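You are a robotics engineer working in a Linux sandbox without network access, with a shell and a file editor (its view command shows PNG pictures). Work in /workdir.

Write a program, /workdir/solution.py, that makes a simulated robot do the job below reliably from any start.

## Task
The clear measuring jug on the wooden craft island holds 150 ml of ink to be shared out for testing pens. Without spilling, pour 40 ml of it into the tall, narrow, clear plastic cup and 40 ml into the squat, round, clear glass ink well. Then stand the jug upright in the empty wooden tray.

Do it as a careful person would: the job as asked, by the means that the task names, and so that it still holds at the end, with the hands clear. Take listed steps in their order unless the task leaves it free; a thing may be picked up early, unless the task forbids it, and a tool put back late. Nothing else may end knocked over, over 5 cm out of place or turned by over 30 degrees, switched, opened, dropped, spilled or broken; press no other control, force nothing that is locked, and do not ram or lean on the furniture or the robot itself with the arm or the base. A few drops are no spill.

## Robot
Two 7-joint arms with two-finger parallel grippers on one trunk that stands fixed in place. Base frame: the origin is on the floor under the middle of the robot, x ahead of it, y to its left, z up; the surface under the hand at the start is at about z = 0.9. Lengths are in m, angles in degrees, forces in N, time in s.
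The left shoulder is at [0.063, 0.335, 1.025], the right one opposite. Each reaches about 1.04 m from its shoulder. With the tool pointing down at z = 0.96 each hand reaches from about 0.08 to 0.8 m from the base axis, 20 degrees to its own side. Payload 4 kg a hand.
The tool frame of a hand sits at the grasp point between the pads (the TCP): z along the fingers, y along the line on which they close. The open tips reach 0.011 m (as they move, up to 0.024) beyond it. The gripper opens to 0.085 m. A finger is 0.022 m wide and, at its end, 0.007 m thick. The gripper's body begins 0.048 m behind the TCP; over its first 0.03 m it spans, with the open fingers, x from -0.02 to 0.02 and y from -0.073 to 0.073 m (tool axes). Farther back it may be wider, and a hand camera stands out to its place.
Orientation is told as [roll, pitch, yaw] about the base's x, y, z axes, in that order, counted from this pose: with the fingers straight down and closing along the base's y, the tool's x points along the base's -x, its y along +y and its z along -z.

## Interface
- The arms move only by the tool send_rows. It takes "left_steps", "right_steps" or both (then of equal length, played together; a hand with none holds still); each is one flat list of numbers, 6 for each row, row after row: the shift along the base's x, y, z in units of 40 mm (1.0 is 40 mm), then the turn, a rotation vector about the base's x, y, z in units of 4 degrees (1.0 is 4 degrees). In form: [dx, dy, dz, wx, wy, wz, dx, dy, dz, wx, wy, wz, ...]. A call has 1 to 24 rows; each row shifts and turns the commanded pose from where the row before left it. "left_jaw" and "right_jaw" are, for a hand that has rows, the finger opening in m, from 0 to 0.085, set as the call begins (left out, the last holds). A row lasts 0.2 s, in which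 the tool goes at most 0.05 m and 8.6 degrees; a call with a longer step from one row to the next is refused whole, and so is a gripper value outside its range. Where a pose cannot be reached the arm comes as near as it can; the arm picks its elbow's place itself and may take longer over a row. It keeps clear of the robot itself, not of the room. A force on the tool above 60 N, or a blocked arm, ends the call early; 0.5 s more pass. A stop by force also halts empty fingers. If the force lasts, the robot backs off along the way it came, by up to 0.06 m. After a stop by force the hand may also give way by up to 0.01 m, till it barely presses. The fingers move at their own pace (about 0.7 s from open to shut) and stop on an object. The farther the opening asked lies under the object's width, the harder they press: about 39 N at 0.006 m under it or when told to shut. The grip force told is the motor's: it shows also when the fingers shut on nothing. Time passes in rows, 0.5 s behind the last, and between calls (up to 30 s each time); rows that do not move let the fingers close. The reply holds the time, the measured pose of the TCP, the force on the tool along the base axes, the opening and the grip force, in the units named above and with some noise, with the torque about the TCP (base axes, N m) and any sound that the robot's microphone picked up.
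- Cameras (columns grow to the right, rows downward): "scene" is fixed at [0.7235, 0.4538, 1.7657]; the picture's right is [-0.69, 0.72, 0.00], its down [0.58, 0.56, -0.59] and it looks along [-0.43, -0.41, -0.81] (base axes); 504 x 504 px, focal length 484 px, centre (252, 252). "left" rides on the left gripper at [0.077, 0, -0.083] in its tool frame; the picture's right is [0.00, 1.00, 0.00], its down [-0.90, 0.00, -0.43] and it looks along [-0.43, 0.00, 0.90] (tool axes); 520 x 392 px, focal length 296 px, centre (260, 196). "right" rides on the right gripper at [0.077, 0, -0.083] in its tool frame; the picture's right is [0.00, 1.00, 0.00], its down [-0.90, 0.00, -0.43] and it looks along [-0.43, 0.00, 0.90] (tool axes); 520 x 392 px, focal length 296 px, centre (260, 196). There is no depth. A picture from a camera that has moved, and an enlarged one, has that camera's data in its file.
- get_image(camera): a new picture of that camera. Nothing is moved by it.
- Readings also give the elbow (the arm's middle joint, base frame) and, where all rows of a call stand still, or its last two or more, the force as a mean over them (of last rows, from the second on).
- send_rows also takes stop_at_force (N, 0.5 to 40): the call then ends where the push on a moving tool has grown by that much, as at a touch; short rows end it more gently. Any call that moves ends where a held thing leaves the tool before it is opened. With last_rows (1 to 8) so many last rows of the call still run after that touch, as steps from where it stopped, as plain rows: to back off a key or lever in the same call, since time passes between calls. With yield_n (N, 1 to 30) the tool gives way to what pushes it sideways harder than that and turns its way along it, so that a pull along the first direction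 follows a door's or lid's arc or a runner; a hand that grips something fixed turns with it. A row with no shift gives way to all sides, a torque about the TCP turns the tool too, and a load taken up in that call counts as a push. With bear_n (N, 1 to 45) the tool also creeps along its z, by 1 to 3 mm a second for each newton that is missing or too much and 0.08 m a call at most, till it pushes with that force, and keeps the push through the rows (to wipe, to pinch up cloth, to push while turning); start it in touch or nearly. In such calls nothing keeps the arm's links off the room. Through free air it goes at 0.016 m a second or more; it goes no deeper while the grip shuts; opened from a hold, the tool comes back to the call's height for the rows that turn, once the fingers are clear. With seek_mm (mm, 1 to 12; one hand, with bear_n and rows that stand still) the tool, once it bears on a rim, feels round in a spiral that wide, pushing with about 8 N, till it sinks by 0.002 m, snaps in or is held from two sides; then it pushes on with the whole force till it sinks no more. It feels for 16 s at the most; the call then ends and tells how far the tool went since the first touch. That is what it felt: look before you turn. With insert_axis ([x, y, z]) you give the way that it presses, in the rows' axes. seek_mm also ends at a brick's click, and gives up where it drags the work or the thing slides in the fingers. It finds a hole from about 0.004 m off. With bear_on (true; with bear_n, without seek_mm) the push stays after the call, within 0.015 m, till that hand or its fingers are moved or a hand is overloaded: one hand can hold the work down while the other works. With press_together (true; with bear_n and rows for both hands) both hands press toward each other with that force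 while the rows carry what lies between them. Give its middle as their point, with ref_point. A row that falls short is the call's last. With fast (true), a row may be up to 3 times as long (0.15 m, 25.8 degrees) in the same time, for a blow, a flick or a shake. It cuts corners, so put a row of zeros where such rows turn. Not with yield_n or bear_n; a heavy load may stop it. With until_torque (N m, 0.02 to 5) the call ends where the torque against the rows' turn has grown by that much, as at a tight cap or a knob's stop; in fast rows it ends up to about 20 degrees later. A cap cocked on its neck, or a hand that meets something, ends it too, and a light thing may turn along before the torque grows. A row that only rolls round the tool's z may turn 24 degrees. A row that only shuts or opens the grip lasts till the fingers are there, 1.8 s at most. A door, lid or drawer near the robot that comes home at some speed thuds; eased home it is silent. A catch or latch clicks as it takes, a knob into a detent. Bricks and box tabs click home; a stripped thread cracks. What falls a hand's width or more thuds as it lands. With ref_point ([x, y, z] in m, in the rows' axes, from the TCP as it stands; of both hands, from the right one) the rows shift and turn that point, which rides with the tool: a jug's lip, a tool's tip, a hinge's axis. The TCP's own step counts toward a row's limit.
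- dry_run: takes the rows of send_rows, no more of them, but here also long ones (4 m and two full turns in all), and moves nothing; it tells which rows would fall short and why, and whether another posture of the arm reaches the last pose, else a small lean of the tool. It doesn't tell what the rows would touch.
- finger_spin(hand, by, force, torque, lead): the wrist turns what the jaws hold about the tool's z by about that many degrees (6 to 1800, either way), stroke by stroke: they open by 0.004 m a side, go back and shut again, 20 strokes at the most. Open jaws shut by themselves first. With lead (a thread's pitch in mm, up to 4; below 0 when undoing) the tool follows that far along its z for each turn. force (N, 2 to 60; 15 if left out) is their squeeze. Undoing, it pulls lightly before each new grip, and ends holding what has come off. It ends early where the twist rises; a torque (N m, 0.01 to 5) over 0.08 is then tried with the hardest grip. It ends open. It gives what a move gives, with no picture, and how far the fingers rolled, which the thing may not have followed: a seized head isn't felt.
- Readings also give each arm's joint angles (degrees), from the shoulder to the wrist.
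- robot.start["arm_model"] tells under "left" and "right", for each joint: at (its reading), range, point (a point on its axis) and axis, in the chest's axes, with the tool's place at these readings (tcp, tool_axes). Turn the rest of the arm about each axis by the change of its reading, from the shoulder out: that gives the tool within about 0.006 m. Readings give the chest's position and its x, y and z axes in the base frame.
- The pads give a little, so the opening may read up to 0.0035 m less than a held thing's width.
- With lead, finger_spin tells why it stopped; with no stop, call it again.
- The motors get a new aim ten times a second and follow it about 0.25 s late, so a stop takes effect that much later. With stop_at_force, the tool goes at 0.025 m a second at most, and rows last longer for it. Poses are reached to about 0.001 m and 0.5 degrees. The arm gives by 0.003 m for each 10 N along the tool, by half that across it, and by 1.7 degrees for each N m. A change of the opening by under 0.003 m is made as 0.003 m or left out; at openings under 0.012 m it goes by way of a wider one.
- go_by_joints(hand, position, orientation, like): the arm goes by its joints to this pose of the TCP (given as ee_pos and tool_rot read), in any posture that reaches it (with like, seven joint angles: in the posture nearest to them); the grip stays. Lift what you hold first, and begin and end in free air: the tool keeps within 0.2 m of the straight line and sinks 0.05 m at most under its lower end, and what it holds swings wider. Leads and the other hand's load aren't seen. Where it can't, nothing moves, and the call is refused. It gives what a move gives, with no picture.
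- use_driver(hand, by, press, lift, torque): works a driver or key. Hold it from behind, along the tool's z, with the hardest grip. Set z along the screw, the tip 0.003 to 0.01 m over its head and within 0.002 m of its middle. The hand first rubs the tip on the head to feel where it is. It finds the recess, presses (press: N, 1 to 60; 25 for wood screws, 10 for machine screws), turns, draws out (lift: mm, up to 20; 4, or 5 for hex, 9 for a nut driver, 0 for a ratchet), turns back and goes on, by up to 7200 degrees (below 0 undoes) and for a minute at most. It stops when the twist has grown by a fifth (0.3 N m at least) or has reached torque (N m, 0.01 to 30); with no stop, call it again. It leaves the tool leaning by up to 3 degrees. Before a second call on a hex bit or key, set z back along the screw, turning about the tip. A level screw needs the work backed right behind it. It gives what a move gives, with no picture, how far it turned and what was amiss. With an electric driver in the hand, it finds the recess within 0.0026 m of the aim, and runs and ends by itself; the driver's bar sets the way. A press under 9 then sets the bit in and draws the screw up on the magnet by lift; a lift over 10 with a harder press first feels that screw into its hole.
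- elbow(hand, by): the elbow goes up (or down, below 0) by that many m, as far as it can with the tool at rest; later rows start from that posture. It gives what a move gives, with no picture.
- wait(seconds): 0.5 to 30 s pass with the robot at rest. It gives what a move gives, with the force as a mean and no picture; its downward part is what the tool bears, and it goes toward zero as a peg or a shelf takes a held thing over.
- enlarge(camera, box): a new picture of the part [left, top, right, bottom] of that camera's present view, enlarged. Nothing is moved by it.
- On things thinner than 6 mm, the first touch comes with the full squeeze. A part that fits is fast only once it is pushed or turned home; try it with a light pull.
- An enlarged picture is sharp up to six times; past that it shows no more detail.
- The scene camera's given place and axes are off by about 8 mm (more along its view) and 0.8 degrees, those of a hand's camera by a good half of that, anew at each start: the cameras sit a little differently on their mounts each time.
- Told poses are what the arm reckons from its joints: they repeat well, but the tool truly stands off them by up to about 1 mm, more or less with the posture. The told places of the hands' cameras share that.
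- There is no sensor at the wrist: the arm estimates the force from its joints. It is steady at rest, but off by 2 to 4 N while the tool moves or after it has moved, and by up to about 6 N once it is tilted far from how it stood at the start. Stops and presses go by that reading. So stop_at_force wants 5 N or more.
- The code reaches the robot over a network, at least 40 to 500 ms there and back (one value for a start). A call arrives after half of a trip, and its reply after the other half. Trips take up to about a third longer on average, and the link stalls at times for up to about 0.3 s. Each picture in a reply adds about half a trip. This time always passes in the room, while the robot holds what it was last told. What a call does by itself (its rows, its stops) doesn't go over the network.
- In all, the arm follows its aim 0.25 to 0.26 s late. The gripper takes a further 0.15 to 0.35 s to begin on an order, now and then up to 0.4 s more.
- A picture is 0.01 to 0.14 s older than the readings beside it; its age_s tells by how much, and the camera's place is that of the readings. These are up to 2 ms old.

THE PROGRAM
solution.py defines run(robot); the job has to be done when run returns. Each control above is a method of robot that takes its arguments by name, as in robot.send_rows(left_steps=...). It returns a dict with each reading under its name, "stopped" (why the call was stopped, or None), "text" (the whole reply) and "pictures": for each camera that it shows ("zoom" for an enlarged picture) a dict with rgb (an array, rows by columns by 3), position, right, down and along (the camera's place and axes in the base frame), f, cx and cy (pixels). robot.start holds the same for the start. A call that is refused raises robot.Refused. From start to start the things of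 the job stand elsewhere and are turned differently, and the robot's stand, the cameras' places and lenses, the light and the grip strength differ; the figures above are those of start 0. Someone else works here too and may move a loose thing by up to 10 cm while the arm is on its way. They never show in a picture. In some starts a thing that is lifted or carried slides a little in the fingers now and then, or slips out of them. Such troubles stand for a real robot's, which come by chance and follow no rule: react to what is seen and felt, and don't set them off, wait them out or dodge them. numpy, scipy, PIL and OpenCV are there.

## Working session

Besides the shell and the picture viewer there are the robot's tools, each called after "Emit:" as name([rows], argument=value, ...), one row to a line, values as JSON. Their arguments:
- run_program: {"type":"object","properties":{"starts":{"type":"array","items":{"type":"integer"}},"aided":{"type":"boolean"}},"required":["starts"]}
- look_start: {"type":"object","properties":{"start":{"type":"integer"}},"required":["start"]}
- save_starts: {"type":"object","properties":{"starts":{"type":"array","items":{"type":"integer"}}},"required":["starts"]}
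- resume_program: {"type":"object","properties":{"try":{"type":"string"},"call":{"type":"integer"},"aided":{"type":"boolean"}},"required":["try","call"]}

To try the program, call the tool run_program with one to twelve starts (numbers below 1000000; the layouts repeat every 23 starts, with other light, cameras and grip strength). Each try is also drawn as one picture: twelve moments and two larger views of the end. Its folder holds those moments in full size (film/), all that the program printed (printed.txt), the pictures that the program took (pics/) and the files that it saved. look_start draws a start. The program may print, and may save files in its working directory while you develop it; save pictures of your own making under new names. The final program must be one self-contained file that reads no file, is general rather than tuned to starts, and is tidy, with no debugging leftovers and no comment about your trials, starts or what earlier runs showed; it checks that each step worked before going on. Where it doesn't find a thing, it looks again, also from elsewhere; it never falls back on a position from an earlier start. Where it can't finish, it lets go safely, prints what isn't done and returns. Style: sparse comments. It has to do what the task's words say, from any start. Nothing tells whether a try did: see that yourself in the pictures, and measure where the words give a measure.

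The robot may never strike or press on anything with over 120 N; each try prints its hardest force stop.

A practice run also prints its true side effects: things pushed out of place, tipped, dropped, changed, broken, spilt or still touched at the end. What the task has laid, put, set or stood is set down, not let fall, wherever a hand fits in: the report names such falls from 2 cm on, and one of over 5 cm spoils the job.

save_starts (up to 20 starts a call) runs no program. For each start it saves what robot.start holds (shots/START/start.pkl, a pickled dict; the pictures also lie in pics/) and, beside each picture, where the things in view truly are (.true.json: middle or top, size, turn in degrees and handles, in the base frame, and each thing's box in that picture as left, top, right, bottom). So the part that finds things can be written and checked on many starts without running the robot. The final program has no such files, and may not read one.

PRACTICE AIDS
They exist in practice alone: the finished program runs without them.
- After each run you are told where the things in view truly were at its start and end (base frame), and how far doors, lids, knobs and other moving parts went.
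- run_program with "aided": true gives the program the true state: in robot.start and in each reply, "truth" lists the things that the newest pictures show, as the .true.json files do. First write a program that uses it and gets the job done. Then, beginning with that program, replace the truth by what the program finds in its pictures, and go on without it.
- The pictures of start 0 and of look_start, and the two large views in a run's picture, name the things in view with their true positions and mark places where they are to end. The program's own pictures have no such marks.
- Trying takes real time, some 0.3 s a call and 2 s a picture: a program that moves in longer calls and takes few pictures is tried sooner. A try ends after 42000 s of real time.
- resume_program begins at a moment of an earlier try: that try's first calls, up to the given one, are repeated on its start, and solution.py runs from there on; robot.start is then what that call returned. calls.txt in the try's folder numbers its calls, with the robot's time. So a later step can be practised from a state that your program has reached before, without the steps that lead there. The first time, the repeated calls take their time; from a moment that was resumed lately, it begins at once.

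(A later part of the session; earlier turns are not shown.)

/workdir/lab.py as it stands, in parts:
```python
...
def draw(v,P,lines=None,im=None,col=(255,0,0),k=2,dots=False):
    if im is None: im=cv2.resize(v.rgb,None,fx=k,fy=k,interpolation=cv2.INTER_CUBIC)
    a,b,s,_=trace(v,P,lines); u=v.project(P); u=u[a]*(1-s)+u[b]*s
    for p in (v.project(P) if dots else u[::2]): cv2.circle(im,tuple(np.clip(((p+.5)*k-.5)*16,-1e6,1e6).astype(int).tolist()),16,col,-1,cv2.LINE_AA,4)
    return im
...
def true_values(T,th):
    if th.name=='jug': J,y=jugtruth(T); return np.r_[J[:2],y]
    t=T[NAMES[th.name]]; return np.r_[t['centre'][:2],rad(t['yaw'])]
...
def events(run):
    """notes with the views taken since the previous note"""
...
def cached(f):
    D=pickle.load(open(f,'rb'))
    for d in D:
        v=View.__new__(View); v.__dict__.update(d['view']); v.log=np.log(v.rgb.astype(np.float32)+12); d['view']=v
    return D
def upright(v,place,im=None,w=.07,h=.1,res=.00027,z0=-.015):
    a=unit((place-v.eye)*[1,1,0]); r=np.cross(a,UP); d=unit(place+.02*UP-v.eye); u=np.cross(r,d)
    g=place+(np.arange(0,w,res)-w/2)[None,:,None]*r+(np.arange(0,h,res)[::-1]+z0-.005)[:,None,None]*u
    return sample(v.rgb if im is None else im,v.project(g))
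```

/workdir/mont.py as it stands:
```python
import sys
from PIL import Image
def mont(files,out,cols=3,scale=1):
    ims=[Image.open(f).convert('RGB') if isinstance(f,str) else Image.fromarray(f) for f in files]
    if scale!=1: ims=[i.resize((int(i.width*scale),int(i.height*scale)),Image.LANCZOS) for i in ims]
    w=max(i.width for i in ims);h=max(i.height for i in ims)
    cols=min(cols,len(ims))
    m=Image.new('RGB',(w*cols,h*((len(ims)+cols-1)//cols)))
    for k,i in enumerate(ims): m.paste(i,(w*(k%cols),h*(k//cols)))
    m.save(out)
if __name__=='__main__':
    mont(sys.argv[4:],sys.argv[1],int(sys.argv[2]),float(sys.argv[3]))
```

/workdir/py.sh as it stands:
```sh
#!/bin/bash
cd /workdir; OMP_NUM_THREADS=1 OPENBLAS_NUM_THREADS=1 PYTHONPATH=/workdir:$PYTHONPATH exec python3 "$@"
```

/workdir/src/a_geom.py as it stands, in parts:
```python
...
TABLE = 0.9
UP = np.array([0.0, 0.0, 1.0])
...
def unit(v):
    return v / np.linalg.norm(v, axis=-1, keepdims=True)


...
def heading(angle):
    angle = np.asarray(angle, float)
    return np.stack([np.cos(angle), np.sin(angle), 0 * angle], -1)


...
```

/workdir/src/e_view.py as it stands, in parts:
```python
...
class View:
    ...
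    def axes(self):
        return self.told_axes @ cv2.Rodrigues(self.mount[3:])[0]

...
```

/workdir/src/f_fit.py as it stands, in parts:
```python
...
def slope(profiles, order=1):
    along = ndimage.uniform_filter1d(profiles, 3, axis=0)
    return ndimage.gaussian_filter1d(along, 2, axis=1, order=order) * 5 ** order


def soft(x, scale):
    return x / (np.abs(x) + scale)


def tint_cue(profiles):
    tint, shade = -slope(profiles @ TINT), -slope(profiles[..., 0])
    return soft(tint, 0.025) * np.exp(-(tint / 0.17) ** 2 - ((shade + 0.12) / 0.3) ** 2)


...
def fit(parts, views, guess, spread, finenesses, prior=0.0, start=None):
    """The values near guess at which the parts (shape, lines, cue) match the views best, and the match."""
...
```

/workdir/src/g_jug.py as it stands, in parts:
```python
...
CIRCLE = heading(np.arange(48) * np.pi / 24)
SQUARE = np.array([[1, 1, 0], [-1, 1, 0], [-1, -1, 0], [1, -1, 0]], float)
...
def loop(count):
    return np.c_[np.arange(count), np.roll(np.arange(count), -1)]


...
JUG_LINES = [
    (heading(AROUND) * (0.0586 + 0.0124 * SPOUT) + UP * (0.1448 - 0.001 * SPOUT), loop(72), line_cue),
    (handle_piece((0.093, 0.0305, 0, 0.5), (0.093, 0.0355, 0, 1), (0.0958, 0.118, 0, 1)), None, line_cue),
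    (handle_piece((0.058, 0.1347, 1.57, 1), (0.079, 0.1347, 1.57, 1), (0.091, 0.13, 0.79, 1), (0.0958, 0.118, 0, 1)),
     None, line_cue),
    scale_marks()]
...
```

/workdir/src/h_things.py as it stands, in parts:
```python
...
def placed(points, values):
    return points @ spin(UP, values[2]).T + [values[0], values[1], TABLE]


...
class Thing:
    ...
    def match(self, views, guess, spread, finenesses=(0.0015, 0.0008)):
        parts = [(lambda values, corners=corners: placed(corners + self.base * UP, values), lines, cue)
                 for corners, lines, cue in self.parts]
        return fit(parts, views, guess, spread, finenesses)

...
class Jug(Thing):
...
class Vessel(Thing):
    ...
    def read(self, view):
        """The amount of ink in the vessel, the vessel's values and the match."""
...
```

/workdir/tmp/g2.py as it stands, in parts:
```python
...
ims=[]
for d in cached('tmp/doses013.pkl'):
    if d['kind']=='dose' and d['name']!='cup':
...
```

View /workdir/tmp/m.png

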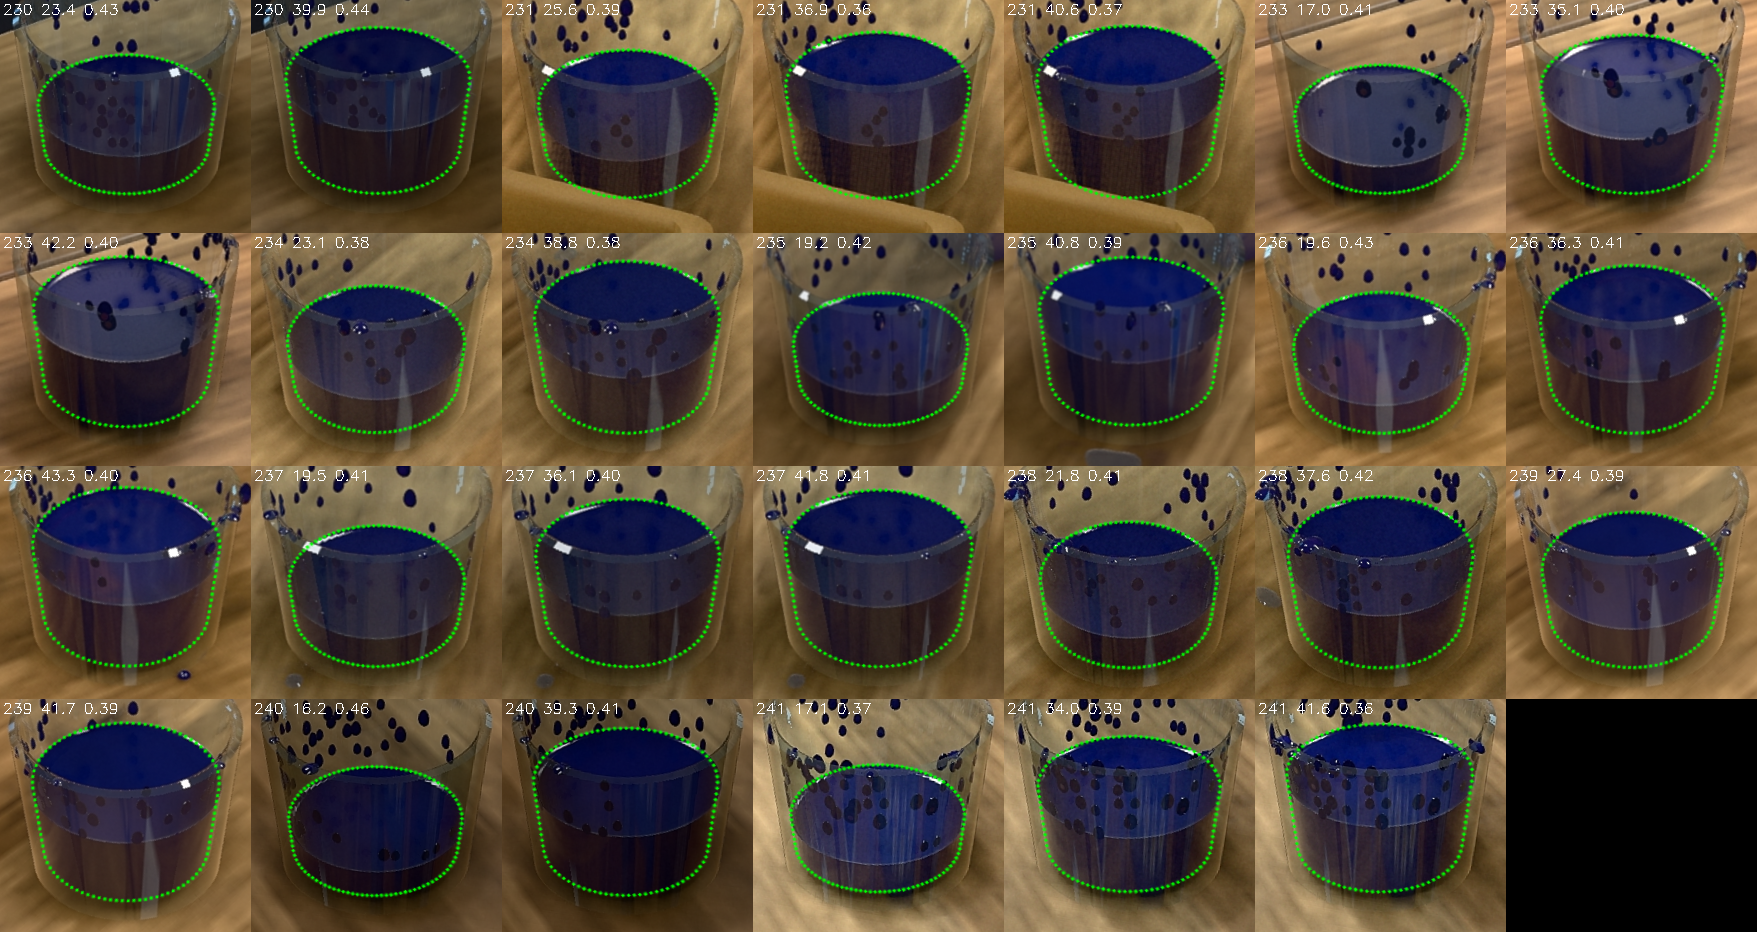

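```bash
cd /workdir && head -14 runs/013_start230/notes.txt; echo; grep -vE "^ |hold" runs/013_start232/notes.txt | head -24; tail -12 runs/013_start232/notes.txt | cut -c1-100;  for n in 230 231 233 234 235 236 237 238 239 240 241; do echo -n "$n: "; grep -E "confirm|touch" runs/013_start$n/notes.txt | cut -d' ' -f2- | sed 's/confirm //; s/the push on the.*N//' | cut -c1-60 | tr '\n' '|'; echo; done
```

```text
40 search jug 1,-4,-1 m0.07
40 search tray 1,2,0 m0.55
40 search well 1,-1,-0 m0.39
40 search cup -0,-1,0 m0.31
75 search jug -22,-20,-93 m0.06
98 search jug 2,-3,26 m0.10
98 leg cup left r3 c2.0
119 confirm jug 2,-3,27 m0.06
152 search jug 1,-1,1 m0.12
152 leg cup left r3 c1.0
165 confirm jug -0,-3,-1 m0.16
173 leg cup left r3 c1.9
190 confirm cup -1,3,1 m0.23
192 hold p[ 0 -2  0] V147 m0.19 tilt 50.7/51 e[-2  0  0] w49.2

39 search jug -2,-1,1 m0.16
39 search tray 0,-0,0 m0.58
39 search well -0,-2,0 m0.42
39 search cup 1,-1,-1 m0.27
39 leg cup left r2 c0.5
60 confirm jug -1,1,-0 m0.22
68 leg cup left r2 c0.5
87 confirm cup -2,8,3 m0.15
93 confirm cup -3,8,4 m0.13
121 search cup -0,1,-3 m0.24
121 leg cup left r2 c0.3
131 confirm cup -1,7,1 m0.14
182 search cup -0,1,-5 m0.26
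182 leg cup left r2 c0.3
196 confirm cup -1,8,1 m0.14
226 search cup -0,1,-5 m0.26
226 leg cup left r2 c0.3
240 confirm cup -1,8,2 m0.14
264 search cup -0,1,-5 m0.26
264 leg cup left r2 c0.3
274 confirm cup -2,8,4 m0.14
298 search cup -0,1,-1 m0.28
298 leg cup left r2 c0.3
309 confirm cup -2,9,3 m0.13
  File "solution.py", line 1332, in work
    self.step()
    ~~~~~~~~~^^
  File "solution.py", line 1320, in step
    self.carry(leg, goal.hover)
    ~~~~~~~~~~^^^^^^^^^^^^^^^^^
  File "solution.py", line 1240, in carry
    self.make_way(self.hand, leg.postures)
    ~~~~~~~~~~~~~^^^^^^^^^^^^^^^^^^^^^^^^^
  File "solution.py", line 1173, in make_way
    raise Failed(f"the {other} arm could not make way")
<run_path>.Failed: the right arm could not make way
230: jug 2,-3,27 m0.06|jug -0,-3,-1 m0.16|cup -1,3,1 m0.23|cup -1,3,1 m0.24|well -1,1,-0 m0.20|well -1,1,-0 m0.20|tray -2,1,1 m0.33|touch stopped in row 11 (left hand): the force on the to -0.|jug -2,-1,-1 m0.16|
231: jug 0,2,2 m0.14|cup -2,-1,-2 m0.25|cup -2,-1,-2 m0.22|well -2,1,0 m0.27|well -2,1,0 m0.26|tray -1,-1,-0 m0.37|touch stopped in row 11 (left hand): the force on the to -0.|jug -3,-0,9 m0.08|
233: jug 1,1,-0 m0.20|cup -2,2,2 m0.26|cup -2,2,2 m0.24|touch stopped in row 10 (left hand): the force on the to -0.|jug -0,2,0 m0.19|jug 0,2,1 m0.19|well -1,0,-0 m0.35|well -1,0,0 m0.35|tray -1,-1,1 m0.42|touch stopped in row 11 (right hand): the force on the t -0.|jug -1,-1,-1 m0.19|
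234: jug 1,-1,1 m0.17|cup -2,1,0 m0.26|cup -2,1,-0 m0.25|well -2,3,0 m0.30|well -2,3,0 m0.29|tray 1,-1,1 m0.38|touch stopped in row 9 (left hand): the force on the too 0.0|jug -0,-1,-1 m0.14|
235: jug 0,-1,-1 m0.16|cup -1,-1,-2 m0.30|cup -1,-0,-2 m0.29|well -1,-1,-0 m0.30|well -1,-1,0 m0.29|touch stopped in row 7 (left hand): the force on the too 0.0|jug 2,-0,-0 m0.15|jug 1,0,1 m0.14|tray 1,-2,-0 m0.37|touch stopped in row 10 (right hand): the force on the t -0.|jug 1,-0,-1 m0.14|
236: jug -2,1,1 m0.13|cup -1,-0,0 m0.26|cup -1,-0,0 m0.26|well -2,0,0 m0.31|well -2,0,0 m0.31|tray -1,2,0 m0.32|touch stopped in row 10 (left hand): the force on the to -0.|jug -1,-2,20 m0.10|
237: jug 2,2,1 m0.16|cup -1,-0,6 m0.22|cup -2,0,6 m0.21|well -0,1,0 m0.29|well -0,1,0 m0.30|tray 1,0,0 m0.33|touch stopped in row 9 (left hand): the force on the too -0.|jug 2,-2,-1 m0.15|
238: jug -3,-1,-2 m0.13|cup -1,1,0 m0.24|cup -1,-1,-2 m0.22|well -1,0,0 m0.29|well -1,0,0 m0.29|tray -0,0,0 m0.36|touch stopped in row 11 (left hand): the force on the to -0.|jug -2,-0,-2 m0.16|
239: jug -3,4,1 m0.15|cup 0,-1,1 m0.25|cup 0,-1,1 m0.25|well 1,-1,-0 m0.29|well 1,-1,-0 m0.29|touch stopped in row 8 (left hand): the force on the too 0.0|jug 2,1,2 m0.15|jug 0,1,1 m0.14|tray 2,-0,1 m0.27|touch stopped in row 9 (right hand): the force on the to -0.|jug 3,-2,2 m0.17|
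240: jug 3,-1,-2 m0.15|cup 3,-0,-9 m0.24|cup 5,-2,-8 m0.24|well 1,2,-0 m0.37|well 1,2,-0 m0.37|tray -2,-3,-0 m0.18|tray -3,4,0 m0.23|touch stopped in row 8 (right hand): the force on the to 0.0|jug 3,0,2 m0.16|
241: jug 0,1,0 m0.16|cup -1,1,-2 m0.22|cup -1,0,-2 m0.23|well -1,-1,-0 m0.29|well -1,-0,-0 m0.27|tray -1,-1,-0 m0.38|touch stopped in row 11 (right hand): the force on the t -0.|jug 0,-1,-0 m0.17|
```

View /workdir/runs/013_start232/film.png

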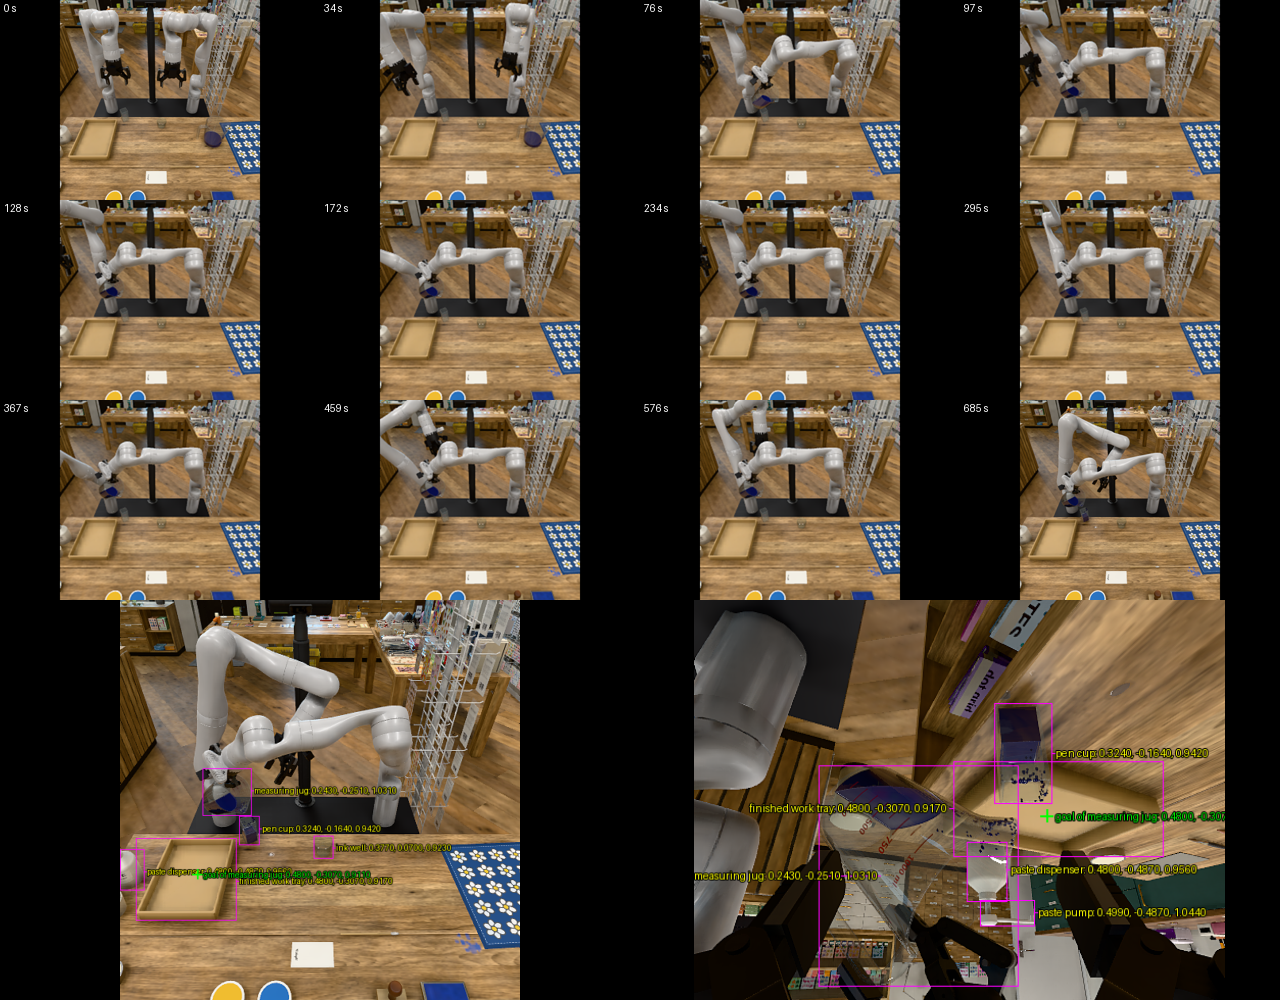

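```bash
cd /workdir && grep -c -i refus runs/013_*/calls.txt | tr '\n' ' '; cat > tmp/g3.py <<'E'
from lab import *
ims=[]; seen=set()
for d in cached('tmp/doses013.pkl'):
    if d['kind']=='confirm' and (d['run'],d['name']) not in seen and (d['name']=='cup' or d['run'] in('230','231','234','241')):
        seen.add((d['run'],d['name']))
        c=(Cup if d['name']=='cup' else Well)(); v=d['view']; tv=true_values(d['truth'],c)
        im=draw(v,placed(c.parts[0][0],tv),None,None,(0,255,0),1,dots=True)
        im=upright(v,np.r_[tv[:2],TABLE],im,w=.075,h=.125,res=.00032,z0=-.02).copy(); cv2.putText(im,'%s el%.0f'%(d['run'],np.degrees(np.arcsin(-v.axes[2,2]))),(2,14),0,.5,(255,255,255),1); ims.append(im)
mont(ims,'tmp/m.png',8,1)
E
./py.sh tmp/g3.py
```

```text
runs/013_start230/calls.txt:0 runs/013_start231/calls.txt:0 runs/013_start232/calls.txt:0 runs/013_start233/calls.txt:0 runs/013_start234/calls.txt:0 runs/013_start235/calls.txt:0 runs/013_start236/calls.txt:0 runs/013_start237/calls.txt:0 runs/013_start238/calls.txt:0 runs/013_start239/calls.txt:0 runs/013_start240/calls.txt:0 runs/013_start241/calls.txt:0 
```

View /workdir/tmp/m.png

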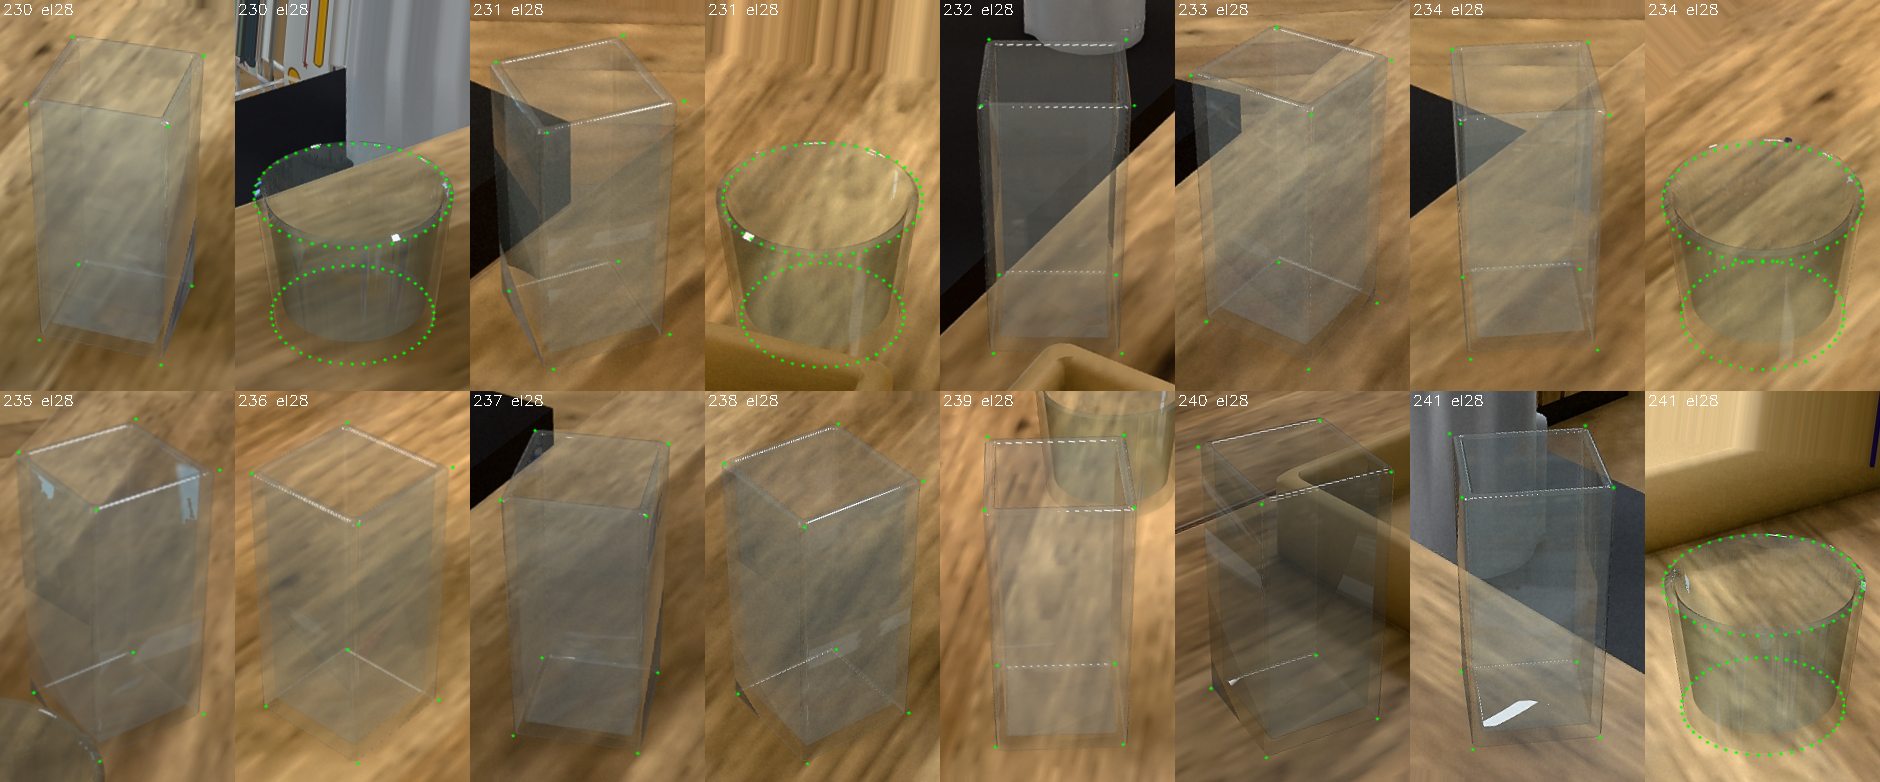

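```bash
cd /workdir && cat > tmp/g4.py <<'E'
from lab import *
import multiprocessing as mp
D=[]; seen=set()
for d in cached('tmp/doses013.pkl'):
    if d['kind']=='confirm' and (d['run'],d['name']) not in seen: seen.add((d['run'],d['name'])); D.append(d)
def veil_cue(p):
    shade=p.mean(-1); dark=np.clip((4.25-ndimage.uniform_filter1d(shade,9,axis=1))/.3,0,1)
    return tint_cue(p)*(1-dark)+dark*soft(-slope(shade),.15)
def variants(name):
    if name=='cup':
        outer=np.vstack([SQUARE*.0196,SQUARE*.0196+.085*UP]); inner=np.vstack([SQUARE*.0175+.003*UP,SQUARE*.0175+.085*UP]); mix=np.vstack([SQUARE*.0175+.003*UP,SQUARE*.0196+.085*UP]); rim=(SQUARE*.0186+.0845*UP,loop(4),line_cue)
        top=(SQUARE*.0196+.085*UP,loop(4),line_cue); floor=(SQUARE*.0175+.003*UP,loop(4),line_cue)
    else:
        outer=np.vstack([CIRCLE*.026,CIRCLE*.0296+.045*UP]); inner=np.vstack([CIRCLE*.023+.0035*UP,CIRCLE*.0265+.045*UP]); mix=np.vstack([CIRCLE*.023+.0035*UP,CIRCLE*.0296+.045*UP]); rim=(CIRCLE*.028+.0445*UP,loop(48),line_cue)
        top=(CIRCLE*.0296+.045*UP,loop(48),line_cue); floor=(CIRCLE*.023+.0035*UP,loop(48),line_cue)
    return {'old':[(outer,None,tint_cue)],'veil':[(outer,None,veil_cue)],'inner':[(inner,None,veil_cue)],'both':[(outer,None,veil_cue),(inner,None,veil_cue)],'rim':[rim],
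      'both+rim':[(outer,None,veil_cue),(inner,None,veil_cue),rim],'both+rim+floor':[(outer,None,veil_cue),(inner,None,veil_cue),rim,floor],'outline':[(outer,None,line_cue)],
      'all':[(outer,None,veil_cue),(inner,None,veil_cue),rim,(outer,None,line_cue)]}
def one(d):
    th=(Cup if d['name']=='cup' else Well)(); v=d['view']; tv=true_values(d['truth'],th); a=unit((np.r_[tv[:2],0]-v.eye)[:2]); out={}
    for k,P in variants(d['name']).items():
        th.parts=P
        x,m=th.match([v],d['values'],[.002,.002,.04],(.0012,.0006)); e=(x-tv)[:2]*1000
        W=[th.match([v],tv+[*(r*heading(b+np.arctan2(a[1],a[0]))[:2]),.3],[.002,.002,.04],(.0012,.0006))[1] for r in(.02,.045) for b in np.arange(6)*np.pi/3]
        out[k]=(e@a,e@[-a[1],a[0]],m,max(W[:6]),max(W[6:]))
    return out
if __name__=='__main__':
    with mp.Pool(2) as p: R=p.map(one,D)
    for name in ('cup','ink well'):
        for k in R[0]:
            A=np.array([r[k] for r,d in zip(R,D) if d['name']==name])
            print('%-8s %-15s depth %4.1f±%.1f max %.1f side %.1f  m %.2f..%.2f  w2 %.2f w4 %.2f ratio %.2f'%(name,k,A[:,0].mean(),A[:,0].std(),abs(A[:,0]).max(),A[:,1].std(),A[:,2].min(),A[:,2].mean(),A[:,3].max(),A[:,4].max(),(A[:,2]/A[:,3:].max(1)).min()))
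E
timeout 570 ./py.sh tmp/g4.py
```

```text
cup      old             depth  1.5±2.3 max 7.9 side 1.3  m 0.15..0.24  w2 0.20 w4 0.21 ratio 0.71
cup      veil            depth  1.5±2.1 max 7.1 side 1.0  m 0.23..0.28  w2 0.30 w4 0.27 ratio 0.91
cup      inner           depth  2.3±1.1 max 3.7 side 1.7  m 0.22..0.27  w2 0.32 w4 0.24 ratio 0.94
cup      both            depth  1.9±1.2 max 3.7 side 1.3  m 0.17..0.23  w2 0.27 w4 0.18 ratio 0.96
cup      rim             depth  0.2±1.5 max 3.1 side 2.3  m 0.15..0.25  w2 0.35 w4 0.22 ratio 0.86
cup      both+rim        depth  1.2±1.4 max 3.4 side 1.0  m 0.17..0.22  w2 0.24 w4 0.16 ratio 1.02
cup      both+rim+floor  depth  1.0±1.4 max 3.4 side 1.2  m 0.17..0.20  w2 0.21 w4 0.14 ratio 0.99
cup      outline         depth  0.6±5.1 max 11.6 side 1.6  m 0.06..0.16  w2 0.18 w4 0.25 ratio 0.87
cup      all             depth  1.0±1.4 max 3.2 side 0.9  m 0.17..0.20  w2 0.23 w4 0.14 ratio 1.00
ink well old             depth  0.6±1.5 max 3.2 side 0.7  m 0.20..0.30  w2 0.38 w4 0.15 ratio 0.97
ink well veil            depth  0.6±1.5 max 3.2 side 0.7  m 0.27..0.30  w2 0.32 w4 0.12 ratio 0.98
ink well inner           depth  2.8±1.4 max 5.5 side 1.1  m 0.20..0.26  w2 0.34 w4 0.13 ratio 0.88
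ink well both            depth  1.6±1.5 max 4.1 side 0.7  m 0.21..0.25  w2 0.30 w4 0.11 ratio 0.96
ink well rim             depth  2.8±1.7 max 5.9 side 1.0  m 0.08..0.15  w2 0.21 w4 0.11 ratio 0.99
ink well both+rim        depth  1.9±1.4 max 4.4 side 0.8  m 0.17..0.21  w2 0.24 w4 0.08 ratio 0.96
ink well both+rim+floor  depth  2.1±1.5 max 4.4 side 0.7  m 0.15..0.18  w2 0.21 w4 0.06 ratio 0.98
ink well outline         depth  1.2±3.3 max 7.7 side 2.1  m 0.05..0.13  w2 0.15 w4 0.09 ratio 0.71
ink well all             depth  1.7±1.4 max 4.3 side 0.9  m 0.15..0.18  w2 0.22 w4 0.07 ratio 0.98
```

```bash
cd /workdir && cat > tmp/g5.py <<'E'
exec(open('tmp/g4.py').read().split('def one')[0])
def M(P,v,g): return fit([(lambda x,c=c: placed(c,x),l,q) for c,l,q in P],[v],g,[.002,.002,.06],(.0012,.0006),.004)
def one(d):
    th=(Cup if d['name']=='cup' else Well)(); v=d['view']; tv=true_values(d['truth'],th); a=unit((np.r_[tv[:2],0]-v.eye)[:2]); out={}
    for k,P in variants(d['name']).items():
        if k in('old','inner','rim','outline'): continue
        x,m=M(P,v,d['values']); e=(x-tv)[:2]*1000; W=[]
        for r in(.012,.02,.035):
            w=[0]
            for b in np.arange(6)*np.pi/3:
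                g=tv+[*(r*heading(b+np.arctan2(a[1],a[0]))[:2]),0]; y,mm=M(P,v,g)
                if np.linalg.norm((y-g)[:2])<.006: w.append(mm)
            W.append(max(w))
        out[k]=(e@a,e@[-a[1],a[0]],m,*W)
    return out
if __name__=='__main__':
    with mp.Pool(2) as p: R=p.map(one,D)
    for name in ('cup','ink well'):
        for k in R[0]:
            A=np.array([r[k] for r,d in zip(R,D) if d['name']==name])
            print('%-8s %-15s depth %4.1f±%.1f max %.1f side %.1f  m %.2f..%.2f  w'%(name,k,A[:,0].mean(),A[:,0].std(),abs(A[:,0]).max(),A[:,1].std(),A[:,2].min(),A[:,2].mean()),A[:,3:].max(0),'ratio %.2f'%(A[:,2]/A[:,3:].max(1)).min())
E
timeout 570 ./py.sh tmp/g5.py
```

```text
cup      veil            depth  0.8±1.1 max 2.5 side 1.3  m 0.20..0.27  w [0.257 0.217 0.26 ] ratio 1.03
cup      both            depth  1.7±1.1 max 3.5 side 1.3  m 0.16..0.22  w [0.19  0.163 0.164] ratio 1.20
cup      both+rim        depth  1.1±1.3 max 3.0 side 1.0  m 0.16..0.21  w [0.128 0.127 0.171] ratio 1.37
cup      both+rim+floor  depth  1.0±1.3 max 3.3 side 1.0  m 0.16..0.19  w [0.099 0.096 0.146] ratio 1.46
cup      all             depth  0.8±1.3 max 2.7 side 0.8  m 0.16..0.19  w [0.117 0.118 0.139] ratio 1.33
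ink well veil            depth  0.5±1.5 max 3.2 side 0.7  m 0.26..0.29  w [0.209 0.122 0.084] ratio 1.22
ink well both            depth  1.5±1.3 max 3.9 side 0.8  m 0.21..0.24  w [0.151 0.089 0.059] ratio 1.59
ink well both+rim        depth  1.8±1.2 max 3.9 side 0.8  m 0.16..0.20  w [0.108 0.069 0.05 ] ratio 1.98
ink well both+rim+floor  depth  1.8±1.2 max 4.0 side 0.7  m 0.14..0.17  w [0.127 0.053 0.041] ratio 1.21
ink well all             depth  1.6±1.2 max 4.0 side 0.8  m 0.15..0.17  w [0.098 0.069 0.046] ratio 1.89
```

```bash
cd /workdir && cat > tmp/g6.py <<'E'
from lab import *
E=events('runs/013_start230'); ims=[]
e=E[0]; tv=true_values(e.truth,Jug())
for v in e.all[:8]:
    im=None
    for cc,l,_ in JUG_LINES[1:3]: im=draw(v,placed(cc,tv),l,im,(0,255,0),1) if False else v.rgb
    ims.append(upright(v,np.r_[tv[:2],TABLE+.05],im,w=.24,h=.22,res=.0007,z0=-.1))
mont(ims,'tmp/m.png',4,1)
E
./py.sh tmp/g6.py
```

```text
(no output)
```

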